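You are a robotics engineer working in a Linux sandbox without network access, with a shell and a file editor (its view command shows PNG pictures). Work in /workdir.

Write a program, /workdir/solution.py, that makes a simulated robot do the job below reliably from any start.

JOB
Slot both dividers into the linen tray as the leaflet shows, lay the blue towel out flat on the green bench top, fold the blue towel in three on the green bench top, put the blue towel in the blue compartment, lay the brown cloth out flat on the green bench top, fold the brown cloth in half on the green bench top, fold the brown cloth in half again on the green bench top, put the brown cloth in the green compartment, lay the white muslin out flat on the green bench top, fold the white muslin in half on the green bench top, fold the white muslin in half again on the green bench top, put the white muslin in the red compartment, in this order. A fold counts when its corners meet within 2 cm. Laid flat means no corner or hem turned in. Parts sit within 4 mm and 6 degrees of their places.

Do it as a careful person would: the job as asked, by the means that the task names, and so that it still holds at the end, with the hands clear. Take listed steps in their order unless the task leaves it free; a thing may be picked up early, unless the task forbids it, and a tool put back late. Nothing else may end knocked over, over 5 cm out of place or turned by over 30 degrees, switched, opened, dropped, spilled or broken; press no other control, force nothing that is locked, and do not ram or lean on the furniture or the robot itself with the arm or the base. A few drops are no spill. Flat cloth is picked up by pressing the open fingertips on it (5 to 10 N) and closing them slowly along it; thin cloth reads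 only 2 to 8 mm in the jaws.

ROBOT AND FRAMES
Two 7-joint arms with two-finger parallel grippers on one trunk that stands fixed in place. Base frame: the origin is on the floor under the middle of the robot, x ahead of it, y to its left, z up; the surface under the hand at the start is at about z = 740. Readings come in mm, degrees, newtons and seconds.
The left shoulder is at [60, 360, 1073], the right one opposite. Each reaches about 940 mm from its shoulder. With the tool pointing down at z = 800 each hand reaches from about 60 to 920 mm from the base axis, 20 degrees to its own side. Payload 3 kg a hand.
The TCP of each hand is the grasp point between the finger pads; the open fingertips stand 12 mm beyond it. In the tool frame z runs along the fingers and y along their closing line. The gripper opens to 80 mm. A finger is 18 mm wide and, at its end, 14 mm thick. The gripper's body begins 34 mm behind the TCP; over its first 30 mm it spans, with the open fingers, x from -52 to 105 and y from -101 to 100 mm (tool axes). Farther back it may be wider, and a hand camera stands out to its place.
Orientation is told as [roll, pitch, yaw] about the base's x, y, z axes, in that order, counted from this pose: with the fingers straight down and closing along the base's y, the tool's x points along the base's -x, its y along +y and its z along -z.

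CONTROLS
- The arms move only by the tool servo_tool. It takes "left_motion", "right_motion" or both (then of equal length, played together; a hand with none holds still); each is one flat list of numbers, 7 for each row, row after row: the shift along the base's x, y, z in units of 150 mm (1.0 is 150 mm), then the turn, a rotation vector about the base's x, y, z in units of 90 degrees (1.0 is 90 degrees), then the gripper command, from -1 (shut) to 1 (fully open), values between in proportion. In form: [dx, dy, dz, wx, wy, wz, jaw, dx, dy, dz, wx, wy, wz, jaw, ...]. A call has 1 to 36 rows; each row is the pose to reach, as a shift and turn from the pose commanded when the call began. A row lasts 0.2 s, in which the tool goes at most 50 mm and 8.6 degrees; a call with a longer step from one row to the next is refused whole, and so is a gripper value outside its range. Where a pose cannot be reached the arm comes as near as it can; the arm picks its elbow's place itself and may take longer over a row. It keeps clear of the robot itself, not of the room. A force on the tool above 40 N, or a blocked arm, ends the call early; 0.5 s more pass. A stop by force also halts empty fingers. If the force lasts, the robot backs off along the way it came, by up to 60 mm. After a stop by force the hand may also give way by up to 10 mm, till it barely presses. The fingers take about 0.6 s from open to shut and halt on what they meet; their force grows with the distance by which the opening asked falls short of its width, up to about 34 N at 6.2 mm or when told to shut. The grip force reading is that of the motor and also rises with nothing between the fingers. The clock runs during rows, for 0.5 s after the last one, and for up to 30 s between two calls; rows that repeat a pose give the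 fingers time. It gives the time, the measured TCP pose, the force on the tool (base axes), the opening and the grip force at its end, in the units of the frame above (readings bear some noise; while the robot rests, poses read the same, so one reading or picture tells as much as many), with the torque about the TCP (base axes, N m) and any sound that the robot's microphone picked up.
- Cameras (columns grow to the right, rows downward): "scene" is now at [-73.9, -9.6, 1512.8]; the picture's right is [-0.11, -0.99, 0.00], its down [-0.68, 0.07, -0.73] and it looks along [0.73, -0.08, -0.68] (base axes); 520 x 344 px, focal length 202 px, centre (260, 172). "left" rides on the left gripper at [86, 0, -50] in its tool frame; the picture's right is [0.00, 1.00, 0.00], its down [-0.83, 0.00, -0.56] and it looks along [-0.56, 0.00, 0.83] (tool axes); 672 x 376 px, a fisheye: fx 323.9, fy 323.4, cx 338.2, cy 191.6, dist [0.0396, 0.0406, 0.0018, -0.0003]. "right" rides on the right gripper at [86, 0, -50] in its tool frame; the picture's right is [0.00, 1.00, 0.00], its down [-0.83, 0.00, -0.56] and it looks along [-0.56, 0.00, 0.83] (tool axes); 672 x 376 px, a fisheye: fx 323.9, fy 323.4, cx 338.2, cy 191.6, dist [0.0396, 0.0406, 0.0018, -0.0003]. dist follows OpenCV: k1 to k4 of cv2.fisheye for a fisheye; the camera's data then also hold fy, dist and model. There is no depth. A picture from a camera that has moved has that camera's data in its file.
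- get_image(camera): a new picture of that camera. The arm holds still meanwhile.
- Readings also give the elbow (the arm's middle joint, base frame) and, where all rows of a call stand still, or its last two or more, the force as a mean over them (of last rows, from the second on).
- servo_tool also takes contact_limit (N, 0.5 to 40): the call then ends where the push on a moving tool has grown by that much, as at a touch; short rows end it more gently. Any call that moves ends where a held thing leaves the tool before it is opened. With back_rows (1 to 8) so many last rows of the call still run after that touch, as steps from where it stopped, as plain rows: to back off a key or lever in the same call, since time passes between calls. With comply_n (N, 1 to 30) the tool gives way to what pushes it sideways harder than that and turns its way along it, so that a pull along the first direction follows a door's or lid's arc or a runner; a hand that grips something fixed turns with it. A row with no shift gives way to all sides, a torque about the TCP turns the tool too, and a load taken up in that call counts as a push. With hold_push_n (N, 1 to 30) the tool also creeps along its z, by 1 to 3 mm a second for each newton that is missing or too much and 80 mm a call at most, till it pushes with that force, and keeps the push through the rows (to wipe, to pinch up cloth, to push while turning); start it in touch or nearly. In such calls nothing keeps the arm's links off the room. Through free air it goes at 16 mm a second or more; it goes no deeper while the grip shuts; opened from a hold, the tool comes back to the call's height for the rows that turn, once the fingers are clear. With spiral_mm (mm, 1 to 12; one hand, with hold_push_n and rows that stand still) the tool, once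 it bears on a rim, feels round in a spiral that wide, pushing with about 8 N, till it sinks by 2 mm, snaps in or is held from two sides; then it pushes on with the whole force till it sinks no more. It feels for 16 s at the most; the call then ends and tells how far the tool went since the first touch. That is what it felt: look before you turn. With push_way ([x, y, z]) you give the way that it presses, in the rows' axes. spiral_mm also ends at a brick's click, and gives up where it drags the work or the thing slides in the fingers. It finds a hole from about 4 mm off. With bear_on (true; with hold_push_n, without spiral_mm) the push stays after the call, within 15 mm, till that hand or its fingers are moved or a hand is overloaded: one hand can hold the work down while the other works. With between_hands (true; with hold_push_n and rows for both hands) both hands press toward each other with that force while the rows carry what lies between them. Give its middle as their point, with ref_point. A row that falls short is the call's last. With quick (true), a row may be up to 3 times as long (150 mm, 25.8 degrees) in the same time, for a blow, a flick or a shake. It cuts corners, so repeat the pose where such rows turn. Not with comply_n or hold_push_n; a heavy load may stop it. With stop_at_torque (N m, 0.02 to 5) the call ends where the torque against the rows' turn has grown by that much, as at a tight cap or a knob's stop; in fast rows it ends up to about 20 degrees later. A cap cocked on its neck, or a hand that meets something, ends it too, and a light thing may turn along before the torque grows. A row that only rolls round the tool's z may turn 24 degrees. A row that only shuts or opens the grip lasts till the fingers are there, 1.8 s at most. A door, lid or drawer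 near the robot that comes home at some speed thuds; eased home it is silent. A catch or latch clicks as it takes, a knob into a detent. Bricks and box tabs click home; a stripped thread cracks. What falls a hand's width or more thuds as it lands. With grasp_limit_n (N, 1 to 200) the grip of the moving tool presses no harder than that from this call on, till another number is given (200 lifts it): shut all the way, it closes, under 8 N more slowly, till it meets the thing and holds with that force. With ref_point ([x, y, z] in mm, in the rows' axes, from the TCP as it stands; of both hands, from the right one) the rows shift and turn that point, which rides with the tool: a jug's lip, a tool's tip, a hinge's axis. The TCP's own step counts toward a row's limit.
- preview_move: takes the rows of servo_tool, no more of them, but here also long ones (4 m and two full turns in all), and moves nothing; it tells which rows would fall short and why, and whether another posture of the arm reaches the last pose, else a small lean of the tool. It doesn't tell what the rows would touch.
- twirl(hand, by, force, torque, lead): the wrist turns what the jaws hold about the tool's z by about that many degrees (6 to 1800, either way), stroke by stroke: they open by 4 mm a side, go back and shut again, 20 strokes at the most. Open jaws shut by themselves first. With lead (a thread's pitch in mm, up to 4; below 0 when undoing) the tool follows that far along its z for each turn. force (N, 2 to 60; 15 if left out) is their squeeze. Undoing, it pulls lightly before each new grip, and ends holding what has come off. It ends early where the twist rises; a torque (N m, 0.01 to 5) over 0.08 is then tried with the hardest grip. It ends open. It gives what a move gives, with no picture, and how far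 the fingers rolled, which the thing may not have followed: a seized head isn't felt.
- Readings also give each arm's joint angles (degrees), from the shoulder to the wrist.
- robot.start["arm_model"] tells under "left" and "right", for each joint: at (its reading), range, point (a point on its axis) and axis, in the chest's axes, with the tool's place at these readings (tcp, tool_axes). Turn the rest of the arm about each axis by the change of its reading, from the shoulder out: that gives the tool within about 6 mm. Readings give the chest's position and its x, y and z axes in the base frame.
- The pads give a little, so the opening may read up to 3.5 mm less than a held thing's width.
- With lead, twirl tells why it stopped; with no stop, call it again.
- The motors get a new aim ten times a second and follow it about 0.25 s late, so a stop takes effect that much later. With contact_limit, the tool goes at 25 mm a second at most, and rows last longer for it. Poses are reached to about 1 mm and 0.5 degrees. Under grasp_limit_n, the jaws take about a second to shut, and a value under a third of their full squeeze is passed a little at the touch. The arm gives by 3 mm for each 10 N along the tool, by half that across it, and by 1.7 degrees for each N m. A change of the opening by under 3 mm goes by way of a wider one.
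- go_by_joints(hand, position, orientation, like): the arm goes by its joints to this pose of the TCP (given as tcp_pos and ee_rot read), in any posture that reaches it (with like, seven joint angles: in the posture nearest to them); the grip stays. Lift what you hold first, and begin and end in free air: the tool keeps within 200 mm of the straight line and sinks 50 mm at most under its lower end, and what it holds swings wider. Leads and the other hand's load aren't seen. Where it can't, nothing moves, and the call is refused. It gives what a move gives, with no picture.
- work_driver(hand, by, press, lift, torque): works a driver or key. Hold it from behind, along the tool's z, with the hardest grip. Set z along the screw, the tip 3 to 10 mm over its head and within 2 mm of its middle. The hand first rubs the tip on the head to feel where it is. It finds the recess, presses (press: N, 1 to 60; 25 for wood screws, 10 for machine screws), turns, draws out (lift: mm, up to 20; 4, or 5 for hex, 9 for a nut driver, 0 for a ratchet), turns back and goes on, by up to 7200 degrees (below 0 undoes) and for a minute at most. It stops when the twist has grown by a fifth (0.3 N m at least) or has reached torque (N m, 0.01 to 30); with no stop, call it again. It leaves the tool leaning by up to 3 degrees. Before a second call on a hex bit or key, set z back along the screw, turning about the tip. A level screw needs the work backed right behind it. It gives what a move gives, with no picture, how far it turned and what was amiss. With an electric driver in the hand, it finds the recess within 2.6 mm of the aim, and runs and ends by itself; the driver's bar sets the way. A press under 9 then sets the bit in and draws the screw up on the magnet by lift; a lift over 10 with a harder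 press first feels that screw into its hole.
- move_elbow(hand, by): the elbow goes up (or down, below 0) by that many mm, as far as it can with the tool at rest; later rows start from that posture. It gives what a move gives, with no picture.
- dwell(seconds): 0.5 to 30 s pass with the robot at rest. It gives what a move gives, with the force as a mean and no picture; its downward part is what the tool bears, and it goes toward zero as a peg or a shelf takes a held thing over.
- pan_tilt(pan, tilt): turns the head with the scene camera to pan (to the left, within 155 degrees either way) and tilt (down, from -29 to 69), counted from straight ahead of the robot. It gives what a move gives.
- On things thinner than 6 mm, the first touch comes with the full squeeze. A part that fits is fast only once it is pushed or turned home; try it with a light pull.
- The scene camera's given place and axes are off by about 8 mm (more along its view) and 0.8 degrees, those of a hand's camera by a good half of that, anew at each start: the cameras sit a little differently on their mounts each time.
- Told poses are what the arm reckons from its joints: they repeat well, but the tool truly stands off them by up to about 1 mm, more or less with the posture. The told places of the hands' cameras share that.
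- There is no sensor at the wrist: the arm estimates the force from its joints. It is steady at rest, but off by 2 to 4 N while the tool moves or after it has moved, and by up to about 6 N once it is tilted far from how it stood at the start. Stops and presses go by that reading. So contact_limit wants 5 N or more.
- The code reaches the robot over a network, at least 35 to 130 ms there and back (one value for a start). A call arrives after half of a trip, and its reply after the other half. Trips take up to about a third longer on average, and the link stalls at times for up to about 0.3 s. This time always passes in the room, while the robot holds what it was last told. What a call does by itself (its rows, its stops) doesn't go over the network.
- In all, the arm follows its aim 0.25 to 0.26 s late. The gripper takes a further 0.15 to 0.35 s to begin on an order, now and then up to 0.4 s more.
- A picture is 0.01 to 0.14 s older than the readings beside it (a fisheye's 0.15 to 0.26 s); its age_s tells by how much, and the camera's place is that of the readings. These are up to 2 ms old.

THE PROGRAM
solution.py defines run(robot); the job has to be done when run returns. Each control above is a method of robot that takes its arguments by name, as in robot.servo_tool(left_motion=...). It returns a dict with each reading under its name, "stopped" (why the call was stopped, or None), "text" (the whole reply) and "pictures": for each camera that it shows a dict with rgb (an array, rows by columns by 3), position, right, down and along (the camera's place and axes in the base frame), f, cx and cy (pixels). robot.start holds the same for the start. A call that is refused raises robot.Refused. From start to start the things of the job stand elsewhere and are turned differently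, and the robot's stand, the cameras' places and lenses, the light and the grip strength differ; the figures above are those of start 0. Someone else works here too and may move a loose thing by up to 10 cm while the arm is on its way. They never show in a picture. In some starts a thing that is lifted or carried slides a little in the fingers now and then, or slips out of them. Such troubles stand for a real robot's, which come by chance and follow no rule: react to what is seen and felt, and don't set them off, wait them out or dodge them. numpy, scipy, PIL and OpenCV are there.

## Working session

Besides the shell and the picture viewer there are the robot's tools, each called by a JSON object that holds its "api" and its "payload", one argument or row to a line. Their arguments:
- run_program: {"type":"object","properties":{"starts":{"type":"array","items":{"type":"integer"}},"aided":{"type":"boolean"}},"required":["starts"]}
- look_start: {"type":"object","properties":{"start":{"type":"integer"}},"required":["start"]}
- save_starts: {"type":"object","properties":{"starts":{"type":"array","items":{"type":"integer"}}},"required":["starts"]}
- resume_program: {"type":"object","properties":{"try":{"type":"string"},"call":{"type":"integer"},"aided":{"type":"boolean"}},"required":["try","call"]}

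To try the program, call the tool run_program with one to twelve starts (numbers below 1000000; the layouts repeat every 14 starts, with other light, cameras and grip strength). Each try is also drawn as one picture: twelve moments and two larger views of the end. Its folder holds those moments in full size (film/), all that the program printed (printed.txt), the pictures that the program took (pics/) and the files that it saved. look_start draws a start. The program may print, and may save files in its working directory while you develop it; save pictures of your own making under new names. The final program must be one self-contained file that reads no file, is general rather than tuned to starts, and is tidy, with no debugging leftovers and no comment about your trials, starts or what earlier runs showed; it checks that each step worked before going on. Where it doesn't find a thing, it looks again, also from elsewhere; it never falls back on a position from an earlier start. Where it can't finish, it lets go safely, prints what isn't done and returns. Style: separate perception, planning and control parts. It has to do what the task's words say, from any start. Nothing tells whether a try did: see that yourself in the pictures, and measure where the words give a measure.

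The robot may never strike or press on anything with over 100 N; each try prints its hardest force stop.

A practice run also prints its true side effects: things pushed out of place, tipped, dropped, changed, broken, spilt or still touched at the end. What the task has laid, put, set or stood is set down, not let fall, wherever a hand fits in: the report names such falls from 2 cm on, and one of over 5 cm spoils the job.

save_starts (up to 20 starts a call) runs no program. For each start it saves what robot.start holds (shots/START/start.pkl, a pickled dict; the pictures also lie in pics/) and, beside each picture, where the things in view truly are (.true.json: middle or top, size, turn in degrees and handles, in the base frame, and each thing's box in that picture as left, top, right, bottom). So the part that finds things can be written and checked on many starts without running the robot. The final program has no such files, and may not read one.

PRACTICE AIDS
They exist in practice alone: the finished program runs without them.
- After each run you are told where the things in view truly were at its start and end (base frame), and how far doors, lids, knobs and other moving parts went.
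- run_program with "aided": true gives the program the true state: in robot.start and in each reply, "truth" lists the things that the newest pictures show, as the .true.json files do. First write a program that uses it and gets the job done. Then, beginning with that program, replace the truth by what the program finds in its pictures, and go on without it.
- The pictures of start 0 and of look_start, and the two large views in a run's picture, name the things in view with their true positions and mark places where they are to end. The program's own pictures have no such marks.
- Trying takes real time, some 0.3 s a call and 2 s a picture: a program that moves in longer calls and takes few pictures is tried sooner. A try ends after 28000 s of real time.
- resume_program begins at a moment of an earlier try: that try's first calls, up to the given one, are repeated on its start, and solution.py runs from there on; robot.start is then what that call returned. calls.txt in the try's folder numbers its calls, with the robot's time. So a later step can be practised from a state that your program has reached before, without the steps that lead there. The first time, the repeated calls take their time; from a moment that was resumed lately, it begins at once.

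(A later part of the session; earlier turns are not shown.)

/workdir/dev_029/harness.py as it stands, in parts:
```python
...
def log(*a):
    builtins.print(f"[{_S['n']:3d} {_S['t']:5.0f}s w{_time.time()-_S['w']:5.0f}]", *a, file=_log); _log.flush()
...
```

```bash
cd /workdir; cp -r dev dev_030; for s in 0 3 4 2; do echo "=== $s"; grep -v '^   \.' runs/030_start$s/log.txt | grep -E 'ACT|FLAT|FOLDED|STOWED|SETBACK|GIVEUP|BUG|taut|lay |LOOK|back' | sed -E 's/\[ *([0-9]+) +([0-9]+)s w *[0-9]+\]/\1 \2s/; s/\(\[\[.*\]\], ([0-9.]+), ([0-9.]+)\)/T\1/; s/ +/ /g' | cut -c1-150; done
```

```text
=== 0
28 44s SETBACK the long divider did not find its slots
70 118s LOOK brown area 0.33 [740.5 59.7] yaw 0.0 [119.1 170.8 237.4 161.9] gaps [30.4 11.4 27.2 35.8] wavy 58 T0.35
84 141s LOOK brown area 0.21 [891.6 275.7] yaw 9.2 [ 75.8 143.8 135.3 234.9] gaps [12.4 4.5 11.8 44.8] wavy 21 T0.22
87 143s LOOK blue area 0.23 [ 663.5 -184.7] yaw -1.1 [217.8 177.8 224.3 174.7] gaps [81.7 45.8 15.1 21.2] wavy 72 T0.24
88 143s ACT 0.16 ('pair', [0, None], 1.0)
94 156s taut 290 [3.2, 2.5] T0.36
94 156s lay False 1.0 880
101 170s LOOK blue area 0.62 [812.6 -62.1] yaw -1.9 [350.5 236. 348.2 208.5] gaps [18.7 6.2 18.1 16.8] wavy 15 T0.61
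102 170s ACT 0.73 ('pair', [1, 2], -1.0)
109 188s taut 382 [2.3, 2.5] T0.64
109 188s lay True -1.0 535
116 200s LOOK blue area 0.85 [661. -69.] yaw 0.0 [411.3 255.3 411.3 255.3] gaps [3.8 3.6 6.3 4.3] wavy 2 T0.89
116 200s ACT iron [81.8 0. ] {'left': array([703.1, 81.2]), 'right': array([ 703.1, -218.8])}
124 213s LOOK blue area 1.00 [719. -69.6] yaw 0.5 [415. 300.8 410.1 294.8] gaps [4.6 7.8 4.9 1.7] wavy 3 T0.98
124 213s FLAT 2 T0.98
132 228s LOOK blue area 0.90 [733.5 -44.3] yaw -6.6 [308. 373.8 248.5 416.9] gaps [14.3 6.3 1.1 8.8] wavy 32 T0.9
142 244s LOOK blue area 0.95 [740.3 -40.4] yaw -3.9 [298.9 396.1 275.5 416.6] gaps [5.9 6.1 1.9 7.6] wavy 19 T0.95
150 254s LOOK blue area 0.97 [740.6 -36.8] yaw -2.4 [295.6 405.5 291.9 409.1] gaps [4.3 6.8 1. 6.6] wavy 6 T0.97
161 274s back [859.8 -45.1] None T0.72
167 282s LOOK blue area 0.69 [724.7 -27.5] yaw 3.9 [306.3 288.2 294. 274.5] gaps [4.1 9.6 4.7 4.8] wavy 8 T0.69
167 282s FOLDED 0.655 off [12.5 10.7 0.2 -3. ] [291, 290, 169, 138, 308, 348]
175 292s LOOK blue area 0.69 [679.8 -33.4] yaw 0.4 [302.6 291.1 293.4 280.5] gaps [6.3 8. 5.3 5.7] wavy 7 T0.7
187 314s back [727.9 -32.5] None T0.45
193 321s LOOK blue area 0.36 [659.4 -33.6] yaw 2.5 [311. 148.9 298.3 143.1] gaps [ 6. 15.9 2.5 5.5] wavy 12 T0.35
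193 321s FOLDED 1.0 off [13.2 8.2 0.5 2.5] [296, 293, 96, 129, 309, 320]
201 334s LOOK blue area 0.35 [695.6 -34. ] yaw 2.6 [137.6 312.5 144.8 297.1] gaps [ 2.3 7. 12.5 1.6] wavy 10 T0.36
216 367s STOWED T0.37 [ 766.8 -664.5] [296, 264, 102, 128, 285, 318]
222 372s LOOK brown area 0.21 [891.3 273.8] yaw 8.8 [ 75.1 145.5 132.9 231.3] gaps [13.6 3.9 13.7 41.4] wavy 21 T0.22
222 372s ACT 0.07 ('drag', None)
233 392s LOOK brown area 0.31 [738.3 -41.7] yaw 6.7 [296.2 123. 229.2 82.4] gaps [12. 33.7 26.4 12.9] wavy 29 T0.33
234 392s ACT 0.41 ('pair', [2, None], -1.0)
241 411s taut 236 [2.1, 2.3] T0.3
241 411s lay True -1.0 535
248 424s LOOK brown area 0.56 [ 621.8 -106.3] yaw -14.1 [270.8 133. 267.8 190.6] gaps [3.8 3.2 4. 3.5] wavy 4 T0.69
256 436s LOOK brown area 0.84 [684.3 -99.4] yaw -14.0 [280.6 195.6 269.1 292.6] gaps [23.1 2.7 4.1 3. ] wavy 15 T0.85
257 436s ACT 0.83 ('pair', [1, 0], 1.0)
263 446s taut 217 [2.1, 1.8] T0.7
263 446s lay True 1.0 815
270 458s LOOK brown area 0.93 [716.4 -50.5] yaw -6.1 [271. 267.7 271. 265. ] gaps [ 7.2 17.3 5.8 16.9] wavy 11 T0.94
271 458s ACT 0.45 ('pair', [2, None], -1.0)
278 475s taut 232 [2.3, 2.3] T0.78
278 475s lay True -1.0 535
285 486s LOOK brown area 0.73 [645.6 -92.7] yaw -7.5 [273.8 192.5 272.9 220.3] gaps [ 2.3 3.2 5.6 13.4] wavy 8 T0.82
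285 486s ACT iron [92.7 0. ] {'left': array([660.7, 15.1]), 'right': array([ 660.7, -194.9])}
293 500s LOOK brown area 0.96 [704. -88.5] yaw -7.9 [274.8 272.7 270.3 272.7] gaps [ 8.9 17.9 4.1 14.4] wavy 11 T0.96
293 500s ACT stroke [ 553.8 -206.3]
=== 3
51 83s LOOK brown area 0.35 [777.5 70. ] yaw 2.6 [174.5 192.1 212.7 144.1] gaps [47.3 30.1 24.2 2.4] wavy 77 T0.38
65 106s LOOK brown area 0.22 [910.5 258.8] yaw -42.2 [147.4 110.1 124.4 158.4] gaps [ 1.3 26.1 22.5 17.9] wavy 26 T0.23
68 108s LOOK blue area 0.23 [ 703.7 -176.2] yaw 41.9 [179.9 195.1 135. 220.2] gaps [ 7.7 20.4 58.1 20.7] wavy 47 T0.24
69 108s ACT 0.26 ('pair', [0, 3], 1.0)
75 125s taut 310 [2.0, 2.3] T0.31
75 125s lay False 1.0 881
82 138s LOOK blue area 0.64 [809. -41.9] yaw -14.2 [317.1 327.1 321. 198.8] gaps [35.7 4.1 37.3 15.5] wavy 29 T0.65
83 138s ACT 0.6 ('pair', [1, 2], -1.0)
90 156s taut 298 [3.1, 2.3] T0.64
90 156s lay False -1.0 589
97 169s LOOK blue area 0.83 [707.8 -61.6] yaw 3.3 [330.4 284.8 400.5 285.5] gaps [ 0.5 9.7 6.7 39.2] wavy 27 T0.84
98 169s ACT 0.68 ('pair', [0, 3], 1.0)
105 183s taut 382 [2.3, 2.3] T0.69
105 183s lay True 1.0 836
112 195s LOOK blue area 0.95 [715.7 -71.1] yaw -0.0 [411.4 291.6 411.1 279.6] gaps [3.3 8.8 5.7 1.2] wavy 7 T0.97
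112 195s FLAT 3 T0.97
120 210s LOOK blue area 0.92 [738.4 -37.3] yaw -5.9 [295.5 388.1 270.5 412. ] gaps [6.4 5.9 0.9 5.4] wavy 14 T0.94
130 225s LOOK blue area 0.95 [741.1 -33.7] yaw -4.1 [290.8 405.9 286.6 404.2] gaps [2.2 7.2 7.5 5.1] wavy 8 T0.97
138 234s LOOK blue area 0.95 [742.4 -34.7] yaw -2.6 [297.1 398.7 284. 405.7] gaps [6.6 5.2 2.7 7.9] wavy 8 T0.96
150 256s back [848. -43.8] [[847.0, 118.9], [850.3, -162.2]] T0.7
156 264s LOOK blue area 0.65 [718.3 -28.3] yaw -0.9 [297.2 271.1 288.4 274.3] gaps [4.5 2.2 6. 2.7] wavy 4 T0.66
156 264s FOLDED 0.655 off [ 6.7 0.7 -2.2 3.9] [289, 287, 143, 148, 325, 320]
164 275s LOOK blue area 0.65 [675. -33.8] yaw -0.6 [298. 273.8 285.8 274. ] gaps [5.9 4.2 6.1 2.3] wavy 2 T0.67
176 298s back [719.8 -35.1] [[711.8, 112.4], [725.6, -178.7]] T0.44
182 305s LOOK blue area 0.34 [653.1 -35.8] yaw 2.2 [298.6 138.9 297.1 140.2] gaps [3.8 4.4 4.1 6.3] wavy 1 T0.35
182 305s FOLDED 1.0 off [6.8 2.5 5.2 3.9] [293, 290, 133, 135, 321, 321]
190 319s LOOK blue area 0.34 [693.1 -35.3] yaw 0.6 [141.7 297.4 140.8 297. ] gaps [4.8 3.3 4.4 6.5] wavy 3 T0.36
206 353s STOWED T0.33 [ 763.3 -668.5] [296, 253, 120, 74, 287, 291]
212 357s LOOK brown area 0.22 [910.4 258.9] yaw -43.4 [144.5 105.6 127.7 160.1] gaps [ 2. 22.8 22.7 18.2] wavy 26 T0.23
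212 357s ACT 0.1 ('drag', 0)
223 380s LOOK brown area 0.25 [723.8 -35. ] yaw 28.9 [294.6 155.8 169.8 65. ] gaps [ 5.8 64.6 11.2 11. ] wavy 28 T0.28
224 380s ACT 0.26 ('pair', [None, 2], -1.0)
231 402s taut 294 [4.3, 2.0] T0.26
237 408s LOOK brown area 0.27 [718.3 10.5] yaw 27.5 [322.4 87.3 286.4 56.3] gaps [ 4.1 1.1 18.7 31. ] wavy 26 T0.31
238 408s ACT 0.23 ('pair', [None, 2], -1.0)
244 421s taut 245 [2.0, 2.7] T0.27
244 421s lay True -1.0 536
251 432s LOOK brown area 0.37 [569.5 -28.8] yaw 29.5 [246.8 187.5 229.3 168.4] gaps [106.3 2.7 1.8 2.7] wavy 79 T0.49
259 445s LOOK brown area 0.71 [639.3 -64.4] yaw 52.8 [106.1 274.4 323.5 348. ] gaps [36.5 4.2 2.6 62.2] wavy 54 T0.74
260 445s ACT 0.78 ('pair', [0, 3], 1.0)
267 462s taut 237 [2.0, 2.3] T0.56
267 462s lay True 1.0 816
274 476s LOOK brown area 0.91 [719.5 -76.9] yaw 2.7 [262.4 261.1 268.9 263.6] gaps [ 1.7 2.3 2.4 10.4] wavy 6 T0.92
275 476s ACT 0.89 ('pair', [1, 2], -1.0)
287 503s taut 222 [2.0, 2.3] T0.73
287 503s lay True -1.0 536
=== 4
51 84s LOOK blue area 0.25 [ 689.4 -198.7] yaw 46.2 [174.3 211.5 166.6 232.2] gaps [12.4 33.6 72.6 22.9] wavy 58 T0.27
61 104s LOOK brown area 0.34 [824.5 69.4] yaw -20.6 [206.6 200.1 234.9 52. ] gaps [ 2.2 31.8 33.2 0.9] wavy 31 T0.35
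61 104s ACT 0.2 ('turn', -57, array([-104.4, -127.6]))
69 115s LOOK brown area 0.52 [750.2 -31.1] yaw -39.5 [234.5 215.9 271.6 117.7] gaps [ 1.6 30.6 16.4 9.6] wavy 25 T0.54
69 115s ACT 0.46 ('turn', 34, array([-29.9, -30. ]))
77 127s LOOK brown area 0.58 [722.6 -61.9] yaw -15.1 [216.4 206.8 274.2 173.2] gaps [ 9.6 15.4 11.7 8.4] wavy 32 T0.61
78 127s ACT 0.64 ('pair', [0, 3], 1.0)
85 143s taut 217 [1.8, 2.2] T0.53
85 143s lay True 1.0 815
92 156s LOOK brown area 0.92 [719.4 -61.9] yaw -0.8 [273.4 269.5 266.1 255.7] gaps [ 5.3 5.3 20.6 14.8] wavy 16 T0.94
93 156s ACT 0.95 ('pair', [1, 2], -1.0)
99 168s taut 238 [2.2, 10.1] T0.82
99 168s lay True -1.0 535
106 180s LOOK brown area 0.80 [653.7 -65. ] yaw 1.0 [273.1 227. 272.7 222.6] gaps [ 3.2 3. 10. 11.8] wavy 6 T0.88
106 180s ACT iron [81.1 0. ] {'left': array([691. , 39.5]), 'right': array([ 691. , -170.5])}
114 193s LOOK brown area 0.97 [710.7 -66.5] yaw 1.0 [273.3 271.3 272.3 272.5] gaps [ 7.8 5.5 9.2 13.1] wavy 7 T0.98
114 193s FLAT 2 T0.98
122 203s LOOK brown area 0.93 [672.2 -37. ] yaw -0.9 [273.2 258. 269.9 265.4] gaps [ 4.5 4.1 9.6 11.6] wavy 6 T0.97
133 222s back [717.9 -39.2] None T0.64
139 229s LOOK brown area 0.48 [651. -36.6] yaw -1.2 [275.8 138.4 281.4 125.8] gaps [ 0.9 4.3 10.8 4.4] wavy 7 T0.5
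139 229s FOLDED 1.0 off [ 4.2 2.5 9.7 -10.1] [6, 10, 272, 262, 272, 262]
147 242s LOOK brown area 0.49 [689.7 -31.4] yaw -2.4 [135.8 278.4 134. 275. ] gaps [2.6 9.9 7.4 1.7] wavy 4 T0.5
155 252s LOOK brown area 0.47 [676.2 -32. ] yaw -0.0 [133.3 268.9 133.3 270.6] gaps [3.8 2.5 6.6 2.3] wavy 3 T0.5
166 273s back [721.3 -32.1] None T0.34
172 280s LOOK brown area 0.25 [655.4 -29.6] yaw -0.8 [144.3 129.6 140.3 138.4] gaps [6.8 3.2 7.9 3.1] wavy 2 T0.26
172 280s FOLDED 1.0 off [11. -8.8 7. 0.1] [1, 10, 7, 5, 7, 5]
180 291s LOOK brown area 0.23 [603. -34.6] yaw -0.8 [140.8 125.8 144.4 120.9] gaps [3.8 2.6 9.8 5.7] wavy 3 T0.26
196 320s STOWED T0.23 [ 839.9 -486. ] [42, 28, 12, 48, 36, 17]
202 324s LOOK white area 0.40 [688. 292.6] yaw 7.9 [177.5 116.3 191. 265.7] gaps [40.3 8.9 0.5 20.5] wavy 33 T0.4
202 324s ACT 0.13 ('drag', 3)
214 352s LOOK white area 0.53 [692.1 -61.5] yaw -32.5 [290.6 152.8 277.9 188.5] gaps [ 8.5 20.7 0.9 92.3] wavy 69 T0.54
215 352s ACT 0.61 ('pair', [None, 0], 1.0)
221 362s taut 217 [1.4, 1.8] T0.45
221 362s lay True 1.0 815
228 374s LOOK white area 0.75 [705.7 -84.8] yaw 8.0 [174. 268.3 249.6 282.3] gaps [5.4 2.6 5.7 0.4] wavy 6 T0.77
228 374s ACT 0.66 ('turn', -91, array([ 1. , 12.9]))
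229 379s SETBACK the left hand fell short
234 385s LOOK white area 0.75 [706.6 -84.6] yaw 7.9 [174.5 269.3 249.8 282.2] gaps [6.5 3. 6.7 0.8] wavy 6 T0.77
234 385s ACT 0.63 ('turn', -91, array([ 0.2, 12.5]))
242 402s LOOK white area 0.76 [717.6 -57.7] yaw 2.9 [272. 255.3 277.3 173.3] gaps [3.4 6.7 1.8 1.2] wavy 5 T0.76
243 402s ACT 0.94 ('pair', [1, 0], -1.0)
250 418s taut 237 [1.8, 2.2] T0.62
250 418s lay True -1.0 535
257 430s LOOK white area 0.85 [651. -70.4] yaw 0.3 [271.1 239. 273.8 239.5] gaps [2.6 2.5 1.8 5.1] wavy 4 T0.9
257 430s ACT iron [79.1 0. ] {'left': array([690.9, 34.4]), 'right': array([ 690.9, -175.6])}
265 443s LOOK white area 0.99 [708. -72.3] yaw 0.9 [273.2 277.4 275.5 277.4] gaps [5. 7.2 0.9 5.4] wavy 4 T0.99
265 443s FLAT 2 T0.99
273 453s LOOK white area 0.99 [669.2 -37.8] yaw -1.3 [273.3 270.8 273.3 280.6] gaps [6.9 2.8 0.3 3.4] wavy 4 T1.0
284 472s back [723.5 -40.8] [[727.1, 103.8], [722.2, -175.6]] T0.65
290 479s LOOK white area 0.50 [654. -35.9] yaw -1.6 [279. 137.4 278.7 137.4] gaps [2. 2.8 5. 2.4] wavy 3 T0.51
290 479s FOLDED 1.0 off [ 5.7 -1.3 5.4 -1.3] [275, 275, 5, 12, 279, 271]
298 492s LOOK white area 0.50 [689.2 -30. ] yaw 6.3 [135.2 276.7 140.2 277. ] gaps [0.9 4. 1.7 1.8] wavy 2 T0.52
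306 502s LOOK white area 0.51 [672. -30.9] yaw 1.2 [134.9 281.6 140.3 281.4] gaps [3.1 5.1 2. 1.7] wavy 2 T0.52
318 524s back [719.8 -27.9] [[722.7, 34.0], [717.9, -105.3]] T0.33
=== 2
51 85s LOOK blue area 0.27 [ 662.8 -184.2] yaw 1.6 [221.9 198.7 242.6 153.6] gaps [74. 22.1 18.3 19.8] wavy 68 T0.28
61 103s LOOK brown area 0.36 [776.7 73.1] yaw 2.1 [182.9 193.6 215.8 139.9] gaps [47.1 30.1 24. 1.5] wavy 78 T0.38
75 126s LOOK brown area 0.17 [906.8 266.7] yaw -40.7 [113.3 117. 157.3 110.9] gaps [32.4 9.9 12.1 3.9] wavy 37 T0.19
81 130s LOOK white area 0.40 [716.6 265.7] yaw 20.8 [180.1 202.7 154.1 250.5] gaps [13.5 27.8 72.1 25.2] wavy 70 T0.4
81 130s ACT 0.13 ('drag', 2)
92 152s LOOK white area 0.33 [722.4 -47.9] yaw 24.6 [307.2 152.2 260.3 43.8] gaps [ 1.5 26.9 2.4 18.8] wavy 16 T0.33
93 152s ACT 0.46 ('pair', [None, None], 1.0)
99 164s taut 220 [2.8, 2.2] T0.22
99 164s lay True 1.0 816
106 176s LOOK white area 0.37 [797.3 -96.4] yaw -29.5 [338.3 201.9 374.2 16.8] gaps [ 8.7 6.9 109.4 14.4] wavy 67 T0.37
106 176s ACT 0.34 ('turn', 83, array([-69.6, 33.7]))
114 189s LOOK white area 0.36 [717.6 -48.9] yaw -32.8 [ 10.8 341. 203.8 381.3] gaps [ 14.6 7. 8.9 112.3] wavy 65 T0.37
114 189s ACT 0.42 ('turn', -75, array([-9.5, -4.3]))
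122 202s LOOK white area 0.37 [734.3 -58.3] yaw -14.2 [333.1 191.8 362.1 24.3] gaps [ 6.5 10.7 102.3 10.8] wavy 62 T0.37
122 202s ACT 0.14 ('drag', 2)
133 222s LOOK white area 0.31 [701.3 -39.6] yaw 31.2 [239.7 170.2 209.7 176.7] gaps [117.1 14.2 1.6 9.5] wavy 84 T0.32
134 222s ACT 0.42 ('pair', [None, None], 1.0)
140 233s taut 188 [3.2, 2.0] T0.26
140 233s lay False 1.0 861
147 249s LOOK white area 0.58 [796.7 -73.6] yaw -5.4 [279.6 205.4 194.5 180.1] gaps [24.5 19.7 6.5 5.2] wavy 28 T0.57
148 249s ACT 0.68 ('pair', [1, 0], -1.0)
154 262s taut 253 [2.0, 2.0] T0.45
154 262s lay True -1.0 536
161 274s LOOK white area 0.85 [653. -69.4] yaw -0.3 [270.5 239.4 274.4 239.3] gaps [2.5 2.4 5.1 7.8] wavy 2 T0.92
161 274s ACT iron [75.8 0. ] {'left': array([693.4, 35.6]), 'right': array([ 693.4, -174.4])}
169 287s LOOK white area 0.99 [709. -70.] yaw -0.0 [273.4 277.6 273.4 276.3] gaps [1.5 6. 2.9 9.8] wavy 6 T1.0
169 287s FLAT 3 T1.0
177 297s LOOK white area 0.99 [674.2 -43. ] yaw -2.9 [272.6 273.4 272.9 279.1] gaps [5.3 3.8 3.7 8.5] wavy 5 T0.99
188 318s back [723.2 -50.4] None T0.64
194 325s LOOK white area 0.51 [654.2 -46. ] yaw 2.0 [272.2 141.9 291.9 135.1] gaps [ 1.3 3.1 16.5 11.2] wavy 9 T0.51
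194 325s FOLDED 1.0 off [-0.6 3.5 19.2 -3.4] [273, 266, 23, 22, 279, 262]
202 338s LOOK white area 0.51 [693.4 -36. ] yaw -4.2 [134.1 277.6 139.8 290.7] gaps [ 9.2 3.6 2.6 14.5] wavy 6 T0.51
210 348s LOOK white area 0.51 [693.5 -35.6] yaw -4.1 [135.5 276.8 139.3 291.3] gaps [ 7.6 3.1 3.3 14.1] wavy 7 T0.51
218 358s LOOK white area 0.51 [676.5 -35.5] yaw 0.3 [137. 279.2 139.9 289.7] gaps [ 5.9 2.8 3.8 14.1] wavy 3 T0.5
230 381s back [729.1 -34.5] [[729.5, 49.0], [728.5, -93.6]] T0.34
236 389s LOOK white area 0.26 [657.4 -24.1] yaw 2.1 [144.1 136.6 138.5 147.7] gaps [ 5. 5.1 1.9 12.8] wavy 2 T0.26
236 389s FOLDED 1.0 off [ 5.6 -5.4 -0.1 5.7] [16, 11, 10, 19, 15, 3]
244 400s LOOK white area 0.26 [602.5 -33. ] yaw 1.4 [141.4 133.6 142.1 143.2] gaps [ 2.6 2.7 2.4 14.1] wavy 3 T0.26
259 426s STOWED T0.27 [ 665.8 -486.6] [8, 10, 11, 13, 16, 9]
265 431s LOOK brown area 0.17 [907.9 264.7] yaw -39.8 [116.5 115.8 156.4 112.1] gaps [32.1 9.1 15.1 3.3] wavy 36 T0.19
265 431s ACT 0.1 ('drag', None)
277 454s LOOK brown area 0.19 [701.4 31.3] yaw 37.5 [163.8 139. 104.1 99. ] gaps [21.5 12.1 10. 9.9] wavy 18 T0.21
277 454s ACT 0.19 ('turn', -82, array([ 13.1, -95.3]))
285 467s LOOK brown area 0.20 [718.4 -71.6] yaw 46.0 [110. 144. 122.7 171.6] gaps [ 1.7 25.8 17.3 20.2] wavy 43 T0.22
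285 467s ACT 0.13 ('drag', 3)
296 487s LOOK brown area 0.40 [729.6 -71.2] yaw 22.5 [304.7 136.8 303.3 107.7] gaps [54.6 73.5 13.5 5.8] wavy 56 T0.4
297 487s ACT 0.3 ('pair', [None, None], 1.0)
304 504s taut 307 [2.5, 2.0] T0.3
```

```bash
cd /workdir; cat > dev/sm.sh <<'EOF'
#!/bin/bash
# sm.sh RUN starts... : short summary of logs
r=$1; shift
for s in "$@"; do echo "=== $s"; grep -v '^   \.' /workdir/runs/${r}_start$s/log.txt | grep -E "${PAT:-ACT|FLAT|FOLDED|STOWED|SETBACK|GIVEUP|BUG|taut|lay |LOOK|back|REFUSED|Error}" | sed -E 's/\[ *([0-9]+) +([0-9]+)s w *[0-9]+\]/\1 \2s/; s/\(\[\[.*\]\], ([0-9.]+), ([0-9.]+)\)/T\1/; s/\.[0-9]([] ,])/\1/g; s/ +/ /g; s/\[ /[/g; s/LOOK [a-z]+ area//; s/array//g' | cut -c1-${W:-130}; done
EOF
chmod +x dev/sm.sh; dev/sm.sh 030 1 5 6 7
```

```text
=== 1
51 86s  0.35 [736 157. ] yaw 0 [199 191 209 92] gaps [0 35 24 3] wavy 36 T0.38
65 109s  0.24 [891 384] yaw -18 [123 170 86. 203] gaps [29 13 15 13] wavy 23 T0.23
68 111s  0.27 [710 -98] yaw 15 [215 161 239 201] gaps [72 19 13 16] wavy 74 T0.29
69 111s ACT 0.45 ('pair', [0, 3], 1.0)
76 132s taut 313 [3, 2] T0.31
76 132s lay False 1 880
83 146s  0.67 [798 19] yaw -8 [301 306 338 217] gaps [4 7 18. 3] wavy 14 T0.66
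84 146s ACT 0.74 ('pair', [None, 2], -1.0)
91 163s taut 286 [3, 2] T0.6
91 163s lay False -1 588
98 176s  0.73 [710 0] yaw -0 [324 281 318 282. ] gaps [5. 1 4 21] wavy 14 T0.74
98 176s ACT 0.54 ('turn', -91, ([35, 1]))
103 190s SETBACK stopped in row 2 (left hand): the arm was blocked (arm near the other arm); the commanded pose is now the measure
108 196s  0.76 [754 2] yaw 6 [296 327 277 330. ] gaps [6 6 23. 7] wavy 16 T0.75
108 196s ACT 0.47 ('turn', 84, ([-26, -3]))
116 210s  0.76 [734 2] yaw -9 [328 297 311 290] gaps [9 7. 7 16] wavy 9 T0.75
117 210s ACT 0.66 ('pair', [None, 2], -1.0)
123 222s taut 292 [3, 2] T0.64
123 222s lay False -1 588
130 234s  0.73 [699. 3] yaw 2 [323. 272 342 272] gaps [7 6 8 15] wavy 11 T0.74
131 234s ACT 0.52 ('pair', [0, 3], 1.0)
137 246s taut 314 [3, 2] T0.61
137 246s lay False 1 880
144 261s  0.83 [774 8] yaw -2 [349 293. 347 290] gaps [5 5 4 0] wavy 12 T0.82
145 261s ACT 0.66 ('pair', [None, 2], -1.0)
152 278s taut 313 [3, 2] T0.72
152 278s lay False -1 588
159 290s  0.81 [699 5] yaw 2 [351 260 371 295] gaps [17 5 5 11] wavy 14 T0.81
160 290s ACT 0.62 ('pair', [0, 3], 1.0)
166 301s taut 339 [3, 2] T0.64
166 301s lay False 1 880
173 315s  0.91 [772 3] yaw 0 [394 289 371 300. ] gaps [16 4 3 5] wavy 11 T0.91
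173 315s ACT 0.64 ('turn', -92, ([3, -4]))
181 330s  0.67 [775 17] yaw 21 [317 388 142 401] gaps [21 16 18 59] wavy 56 T0.67
182 330s ACT 0.85 ('pair', [2, 3], -1.0)
188 343s taut 252 [2, 2] T0.62
188 343s lay True -1 535
195 358s  0.87 [713. -0] yaw -0 [295. 363 293 363] gaps [4 3 2 13] wavy 7 T0.89
195 358s ACT iron [61 0. ] {'left': ([733, 119. ]), 'right': ([733, -121. ])}
203 371s  0.88 [742 -0] yaw -0 [300 388 289 353] gaps [7. 8 20 7] wavy 12 T0.86
203 371s ACT 0.39 ('turn', 92, ([-11, 2]))
211 385s  0.91 [733 7] yaw -2 [398. 300 357 297] gaps [16 8 7. 7] wavy 9 T0.89
212 385s ACT 0.47 ('pair', [None, 2], -1.0)
219 402s taut 356 [2, 2] T0.81
219 402s lay True -1 535
226 415s  0.82 [662 4] yaw 2 [386 268 389 255] gaps [2 4 19 4] wavy 13 T0.86
226 415s ACT iron [69 0. ] {'left': ([706, 153]), 'right': ([706, -146])}
234 428s  0.93 [713. 3] yaw 2 [389 296 385 297] gaps [9 7 17 5] wavy 11 T0.92
235 428s ACT 0.53 ('pair', [0, None], 1.0)
241 439s taut 341 [1, 2] T0.7
241 439s lay False 1 880
248 453s  0.98 [765. -10] yaw 4 [415 288 411 298] gaps [21 6 3 6] wavy 14 T0.97
248 453s ACT stroke [606. 185]
256 463s  0.99 [764 -11. ] yaw 4 [417 288 410 298] gaps [8 6 3 6] wavy 5 T0.98
256 463s FLAT 9 T0.98
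264 479s  0.93 [740. -3] yaw -5 [301 389. 264 417] gaps [13 7 0 11] wavy 20 T0.93
272 490s  0.93 [739 -1] yaw -3 [296 392 278 411. ] gaps [12 6 1. 14. ] wavy 15 T0.94
=== 5
51 85s  0.25 [693 -197] yaw 9 [70 196 276 252] gaps [8. 23 31 45] wavy 69 T0.26
61 106s  0.34 [750 36] yaw 9 [123. 188 222 165] gaps [41 15 32 2] wavy 59 T0.36
74 125s  0.17 [886 268] yaw -6 [71 163 111 207] gaps [34 10 7 40] wavy 33 T0.18
80 129s  0.40 [717 266] yaw 19 [176 205 156 251] gaps [12 27 73 25] wavy 70 T0.4
80 129s ACT 0.14 ('drag', 2)
91 151s  0.43 [725 -91] yaw -33 [373 49 251 205] gaps [51 11 12 4] wavy 24 T0.44
92 151s ACT 0.53 ('pair', [None, 0], 1.0)
99 172s taut 267 [1, 2] T0.3
99 172s lay False 1 861
106 185s  0.80 [792 -42] yaw -15 [278 274 286 177] gaps [16. 6 14 1] wavy 12 T0.77
107 185s ACT 0 ('pair', [2, 3], -1.0)
113 196s taut 236 [2, 1] T0.64
113 196s lay True -1 536
120 208s  0.77 [639 -63. ] yaw 0 [278 221 272 204] gaps [4. 2 1 3] wavy 5 T0.82
120 208s ACT iron [91 0. ] {'left': ([677, 39]), 'right': ([677, -170])}
128 222s  0.89 [715 -65] yaw 2 [280 246 271 246] gaps [16 8 2 4] wavy 9 T0.87
129 222s ACT 0.87 ('pair', [None, None], 1.0)
135 233s taut 237 [2, 2] T0.63
135 233s lay True 1 816
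142 245s  0.86 [724 -61] yaw -4 [279 243 278. 230] gaps [12 6 5 9] wavy 8 T0.83
143 245s ACT 0.82 ('pair', [2, 3], -1.0)
150 262s taut 245 [2, 1] T0.75
150 262s lay True -1 536
157 274s  0.77 [640 -62] yaw 1 [277 221 276 206] gaps [3 2 5 5] wavy 3 T0.82
157 274s ACT iron [97 0. ] {'left': ([676, 40]), 'right': ([676, -169])}
165 287s  0.89 [718 -62] yaw 1 [280 246 273 246. ] gaps [9 8 3 4] wavy 6 T0.87
166 287s ACT 0.84 ('pair', [None, None], 1.0)
172 299s taut 231 [3, 2] T0.6
172 299s lay True 1 816
179 312s  0.85 [728 -63] yaw -1 [283 240 274 229. ] gaps [10 8 6. 5] wavy 6 T0.83
180 312s ACT 0.89 ('pair', [2, 3], -1.0)
186 324s taut 245 [2, 2] T0.74
186 324s lay True -1 536
193 335s  0.77 [639 -67] yaw -1 [277 205 277 219] gaps [3 3 3 8] wavy 15 T0.82
193 335s ACT iron [82 0. ] {'left': ([679. , 39]), 'right': ([679. , -170])}
201 349s  0.89 [698 -67] yaw -1 [277 253 277 242. ] gaps [10 8 6 4] wavy 5 T0.88
202 349s ACT 0.87 ('pair', [1, None], 1.0)
208 360s taut 238 [2, 2] T0.66
208 360s lay True 1 816
215 373s  0.86 [729 -69] yaw -0 [280 243 274 232] gaps [11 9 5 3] wavy 6 T0.83
216 373s ACT 0.88 ('pair', [2, 3], -1.0)
222 384s taut 239 [2, 2] T0.7
222 384s lay True -1 536
229 396s  0.75 [636 -75] yaw -2 [276 195 278 216] gaps [3. 4. 2 7] wavy 10 T0.79
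229 396s ACT iron [92. 0.] {'left': ([674, 31]), 'right': ([674, -178])}
237 411s  0.92 [704 -74] yaw -2 [277 251 276 262] gaps [10 11 5 14] wavy 11 T0.9
238 411s ACT 0.71 ('pair', [1, None], 1.0)
244 422s taut 239 [2, 2] T0.65
244 422s lay True 1 816
251 434s  0.88 [732 -67] yaw -1 [280 245 279 235] gaps [10 9. 7 1] wavy 5 T0.85
252 434s ACT 0.84 ('pair', [2, 3], -1.0)
258 445s taut 240 [2, 2] T0.74
258 445s lay True -1 536
265 457s  0.83 [648. -77] yaw -1 [279 220 278 238] gaps [2 5 13 15] wavy 11 T0.86
265 457s ACT iron [83 0. ] {'left': ([685, 29]), 'right': ([685, -180])}
273 470s  0.99 [709 -78] yaw -2 [277 279 278 271] gaps [10 12. 10 7] wavy 7 T0.98
273 470s FLAT 10 T0.98
281 481s  0.98 [670 -41] yaw -3 [278 269. 276 278] gaps [9 8 8 12] wavy 8 T0.97
293 502s back [722 -48] None T0.63
=== 6
51 86s  0.33 [736 -2] yaw -6 [182 201 214 75] gaps [0 28 27 7] wavy 30 T0.36
64 108s  0.18 [885 224] yaw -32 [129 160 62 152] gaps [19 8 17 9] wavy 14 T0.21
67 110s  0.24 [666 -253. ] yaw 35 [154 152 175 217] gaps [18 24 2 16] wavy 41 T0.25
68 110s ACT 0.19 ('turn', -34, ([48, 175]))
76 124s  0.24 [727 -76. ] yaw 2 [166 209 149 223] gaps [13 32 54 24. ] wavy 48 T0.25
77 124s ACT 0.14 ('turn', -38, ([-2, 2]))
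85 136s  0.26 [731 -61] yaw 15 [200 227 147 227] gaps [36 18 26 54] wavy 72 T0.27
86 136s ACT 0.17 ('pair', [None, 3], -1.0)
93 154s taut 246 [2, 2] T0.23
93 154s lay True -1 536
100 168s  0.80 [702 -38] yaw 11 [279 382 294 308] gaps [2 7 8 2] wavy 5 T0.83
100 168s ACT iron [51 0. ] {'left': ([727, 61]), 'right': ([727, -148])}
108 182s  0.93 [727 -45. ] yaw 12 [299. 430 286 359] gaps [5. 21 3 2. ] wavy 16 T0.96
108 182s ACT 0.71 ('turn', 0, ([-53, -21]))
116 193s  0.82 [702 -56] yaw 13 [297 387 287 307] gaps [2 3 2 2] wavy 4 T0.86
117 193s ACT 0.78 ('pair', [1, 0], 1.0)
123 206s taut 260 [3, 2] T0.68
123 206s lay True 1 885
130 221s  0.92 [726 -61] yaw -1 [298 390 287. 384] gaps [4 5. 6. 3] wavy 4 T0.97
130 221s ACT iron [35 0. ] {'left': ([750, 58]), 'right': ([750, -181])}
138 233s  0.97 [754 -60] yaw -1 [299 414 285 401] gaps [5 6 6 3] wavy 3 T0.97
138 233s FLAT 2 T0.97
146 243s  0.98 [742. -36] yaw 0 [298 402 291 411] gaps [7 3 5 5] wavy 3 T0.98
157 264s back [854 -35] [[849, 110], [845, -178]] T0.72
163 272s  0.68 [718 -36] yaw -0 [300. 283 290 279] gaps [4. 5 3 4. ] wavy 2 T0.68
163 272s FOLDED 0.655 off [4 9 -4 5] [291, 296, 148, 154, 334, 326]
171 282s  0.68 [703 -35] yaw 0 [298 285 288 282] gaps [4 4 3 4] wavy 2 T0.69
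179 292s  0.68 [690 -33] yaw 0 [298 285 288 283. ] gaps [4 4 3 4] wavy 2 T0.68
187 303s  0.68 [690 -33] yaw 0 [299. 285 288 282] gaps [4 4. 4 3] wavy 2 T0.68
195 313s  0.68 [688 -33] yaw 0 [298 283 288 286. ] gaps [5 3 2 5. ] wavy 3 T0.69
203 323s  0.68 [689. -33] yaw 0 [298 283 288 283] gaps [4 3 2 5] wavy 2 T0.69
211 334s  0.68 [688 -34. ] yaw 0 [299 283 290 285] gaps [5 4 3 5] wavy 3 T0.69
219 344s  0.68 [688 -33] yaw 0 [299 284. 288 280] gaps [4 4 3 3] wavy 2 T0.69
219 344s SETBACK its hem does not come to the bench's edge
223 346s  0.68 [688 -33] yaw 0 [299 284 288 285] gaps [5 3 3 4] wavy 3 T0.69
224 346s ACT 0.87 ('pair', [None, None], -1.0)
230 358s taut 263 [2, 9] T0.6
230 358s lay True -1 536
237 373s  0.64 [665 -91] yaw -8 [301 248 293. 287] gaps [6 5 3 4] wavy 10 T0.7
245 384s  0.72 [693 -90] yaw -7 [301 285 289 311] gaps [6 3 3 5] wavy 9 T0.72
246 384s ACT 0.86 ('pair', [None, None], -1.0)
253 401s taut 261 [3, 3] T0.58
253 401s lay True -1 536
260 415s  0.64 [665 -81. ] yaw -2 [296 259 293 269] gaps [1 5 3 5] wavy 12 T0.69
268 426s  0.72 [695 -80] yaw -2 [299. 292 288 313] gaps [9 4 5 6] wavy 10 T0.73
269 426s ACT 0.83 ('pair', [1, 0], 1.0)
275 438s taut 249 [3, 3] T0.56
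275 438s lay True 1 885
282 453s  0.93 [726 -58] yaw -2 [297 382 292 388] gaps [4 4 6 5] wavy 4 T0.96
282 453s ACT iron [35 0. ] {'left': ([750, 62. ]), 'right': ([750, -178. ])}
290 465s  0.97 [753 -58] yaw -2 [298 403 291 402] gaps [5 4 6 6] wavy 2 T0.97
290 465s FLAT 3 T0.97
298 475s  0.96 [745 -37] yaw 0 [298 387 294 408] gaps [10 2 8 7] wavy 6 T0.96
310 497s back [849 -36] None T0.72
=== 7
51 86s  0.27 [681 -187] yaw 8 [211 186 232 169. ] gaps [73. 17 13 23] wavy 78 T0.28
61 106s  0.36 [783 37] yaw -3 [126 200 241 177] gaps [54 18 29. 9] wavy 60 T0.38
61 106s ACT 0.36 ('turn', -62, ([-88, -102]))
69 119s  0.48 [724 -30] yaw -18 [94 203 310 242] gaps [2. 16 21 30] wavy 84 T0.51
70 119s ACT 0.64 ('pair', [0, 3], 1.0)
77 134s taut 244 [2, 2] T0.37
77 134s lay True 1 815
84 147s  0.87 [722 -71] yaw -3 [273 245 262 247] gaps [6 4 1 4] wavy 8 T0.88
85 147s ACT 0.98 ('pair', [1, 2], -1.0)
92 164s taut 239 [2, 2] T0.75
92 164s lay True -1 535
99 176s  0.70 [642 -67] yaw -0 [272 196 268 199] gaps [3 3 4 1] wavy 3 T0.8
99 176s ACT iron [106 0. ] {'left': ([675, 37]), 'right': ([675, -172])}
107 191s  0.88 [722. -68] yaw 1 [274 249 269 249] gaps [7 7 1 2] wavy 4 T0.89
108 191s ACT 0.87 ('pair', [0, None], 1.0)
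114 202s taut 237 [9, 2] T0.65
114 202s lay True 1 815
121 216s  0.87 [720 -80] yaw 1 [276 245 267 245] gaps [7 8 8 9. ] wavy 3 T0.86
122 216s ACT 0.82 ('pair', [1, 2], -1.0)
128 227s taut 234 [2, 2] T0.73
128 227s lay True -1 535
135 239s  0.70 [641 -68] yaw 0 [274 194 267 199] gaps [4 4 3. 9] wavy 2 T0.8
143 251s  0.87 [715 -68. ] yaw 0 [272 251 266. 246] gaps [8 7. 11 10] wavy 6 T0.88
144 251s ACT 0.77 ('pair', [1, 2], -1.0)
151 268s taut 233 [2, 2] T0.73
151 268s lay True -1 535
158 280s  0.71 [643. -67] yaw 0 [274 199 270 199] gaps [3 4 5 9] wavy 3 T0.8
158 280s ACT iron [105 0. ] {'left': ([676, 37]), 'right': ([676, -172])}
166 294s  0.88 [722 -67] yaw 0 [276 250 268 246] gaps [7 9 6 9] wavy 5 T0.89
167 294s ACT 0.55 ('pair', [0, None], 1.0)
174 308s taut 229 [2, 2] T0.6
174 308s lay True 1 815
181 322s  0.84 [734. -69] yaw 1 [276 237 270 233] gaps [6 7 5 8] wavy 3 T0.84
182 322s ACT 0.84 ('pair', [1, 2], -1.0)
189 338s taut 237 [2, 2] T0.73
189 338s lay True -1 535
196 350s  0.70 [642 -69. ] yaw 0 [271 200 271 196] gaps [2 3 3 9] wavy 2 T0.79
196 350s ACT iron [104 0. ] {'left': ([675, 35]), 'right': ([675, -174])}
204 364s  0.87 [717 -68] yaw 1 [273 250 271. 239] gaps [8 6 6 2] wavy 5 T0.89
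205 364s ACT 0.74 ('pair', [None, None], 1.0)
211 375s taut 225 [2, 2] T0.6
211 375s lay True 1 815
218 389s  0.84 [730 -66] yaw -0 [276 242 268 233] gaps [8 6 7. 4] wavy 4 T0.86
219 389s ACT 0.87 ('pair', [1, 2], -1.0)
225 401s taut 240 [2, 2] T0.71
225 401s lay True -1 535
232 413s  0.71 [643 -67] yaw 0 [273 202 270. 197] gaps [2 5. 2 6] wavy 2 T0.8
232 413s ACT iron [101 0. ] {'left': ([677, 37]), 'right': ([677, -172])}
240 426s  0.88 [719. -67] yaw 0 [274. 247 270 247] gaps [8. 5 5 5] wavy 3 T0.89
241 426s ACT 0.72 ('pair', [None, None], 1.0)
248 443s taut 227 [2, 2] T0.59
248 443s lay True 1 815
255 457s  0.84 [734 -72] yaw 2 [276 235 269 238] gaps [6 6 4 6. ] wavy 2 T0.84
256 457s ACT 0.89 ('pair', [1, 2], -1.0)
262 468s taut 236 [2, 2] T0.72
262 468s lay True -1 535
269 480s  0.71 [643. -67] yaw 0 [273 199 269 199] gaps [3 4. 2 2] wavy 2 T0.81
269 480s ACT iron [104 0. ] {'left': ([676, 37]), 'right': ([676, -172])}
277 494s  0.88 [720 -67] yaw 0 [274 250 270 244] gaps [7 9 7 4] wavy 5 T0.88
278 494s ACT 0.68 ('pair', [None, None], 1.0)
284 505s taut 229 [2, 2] T0.61
284 505s lay True 1 815
```

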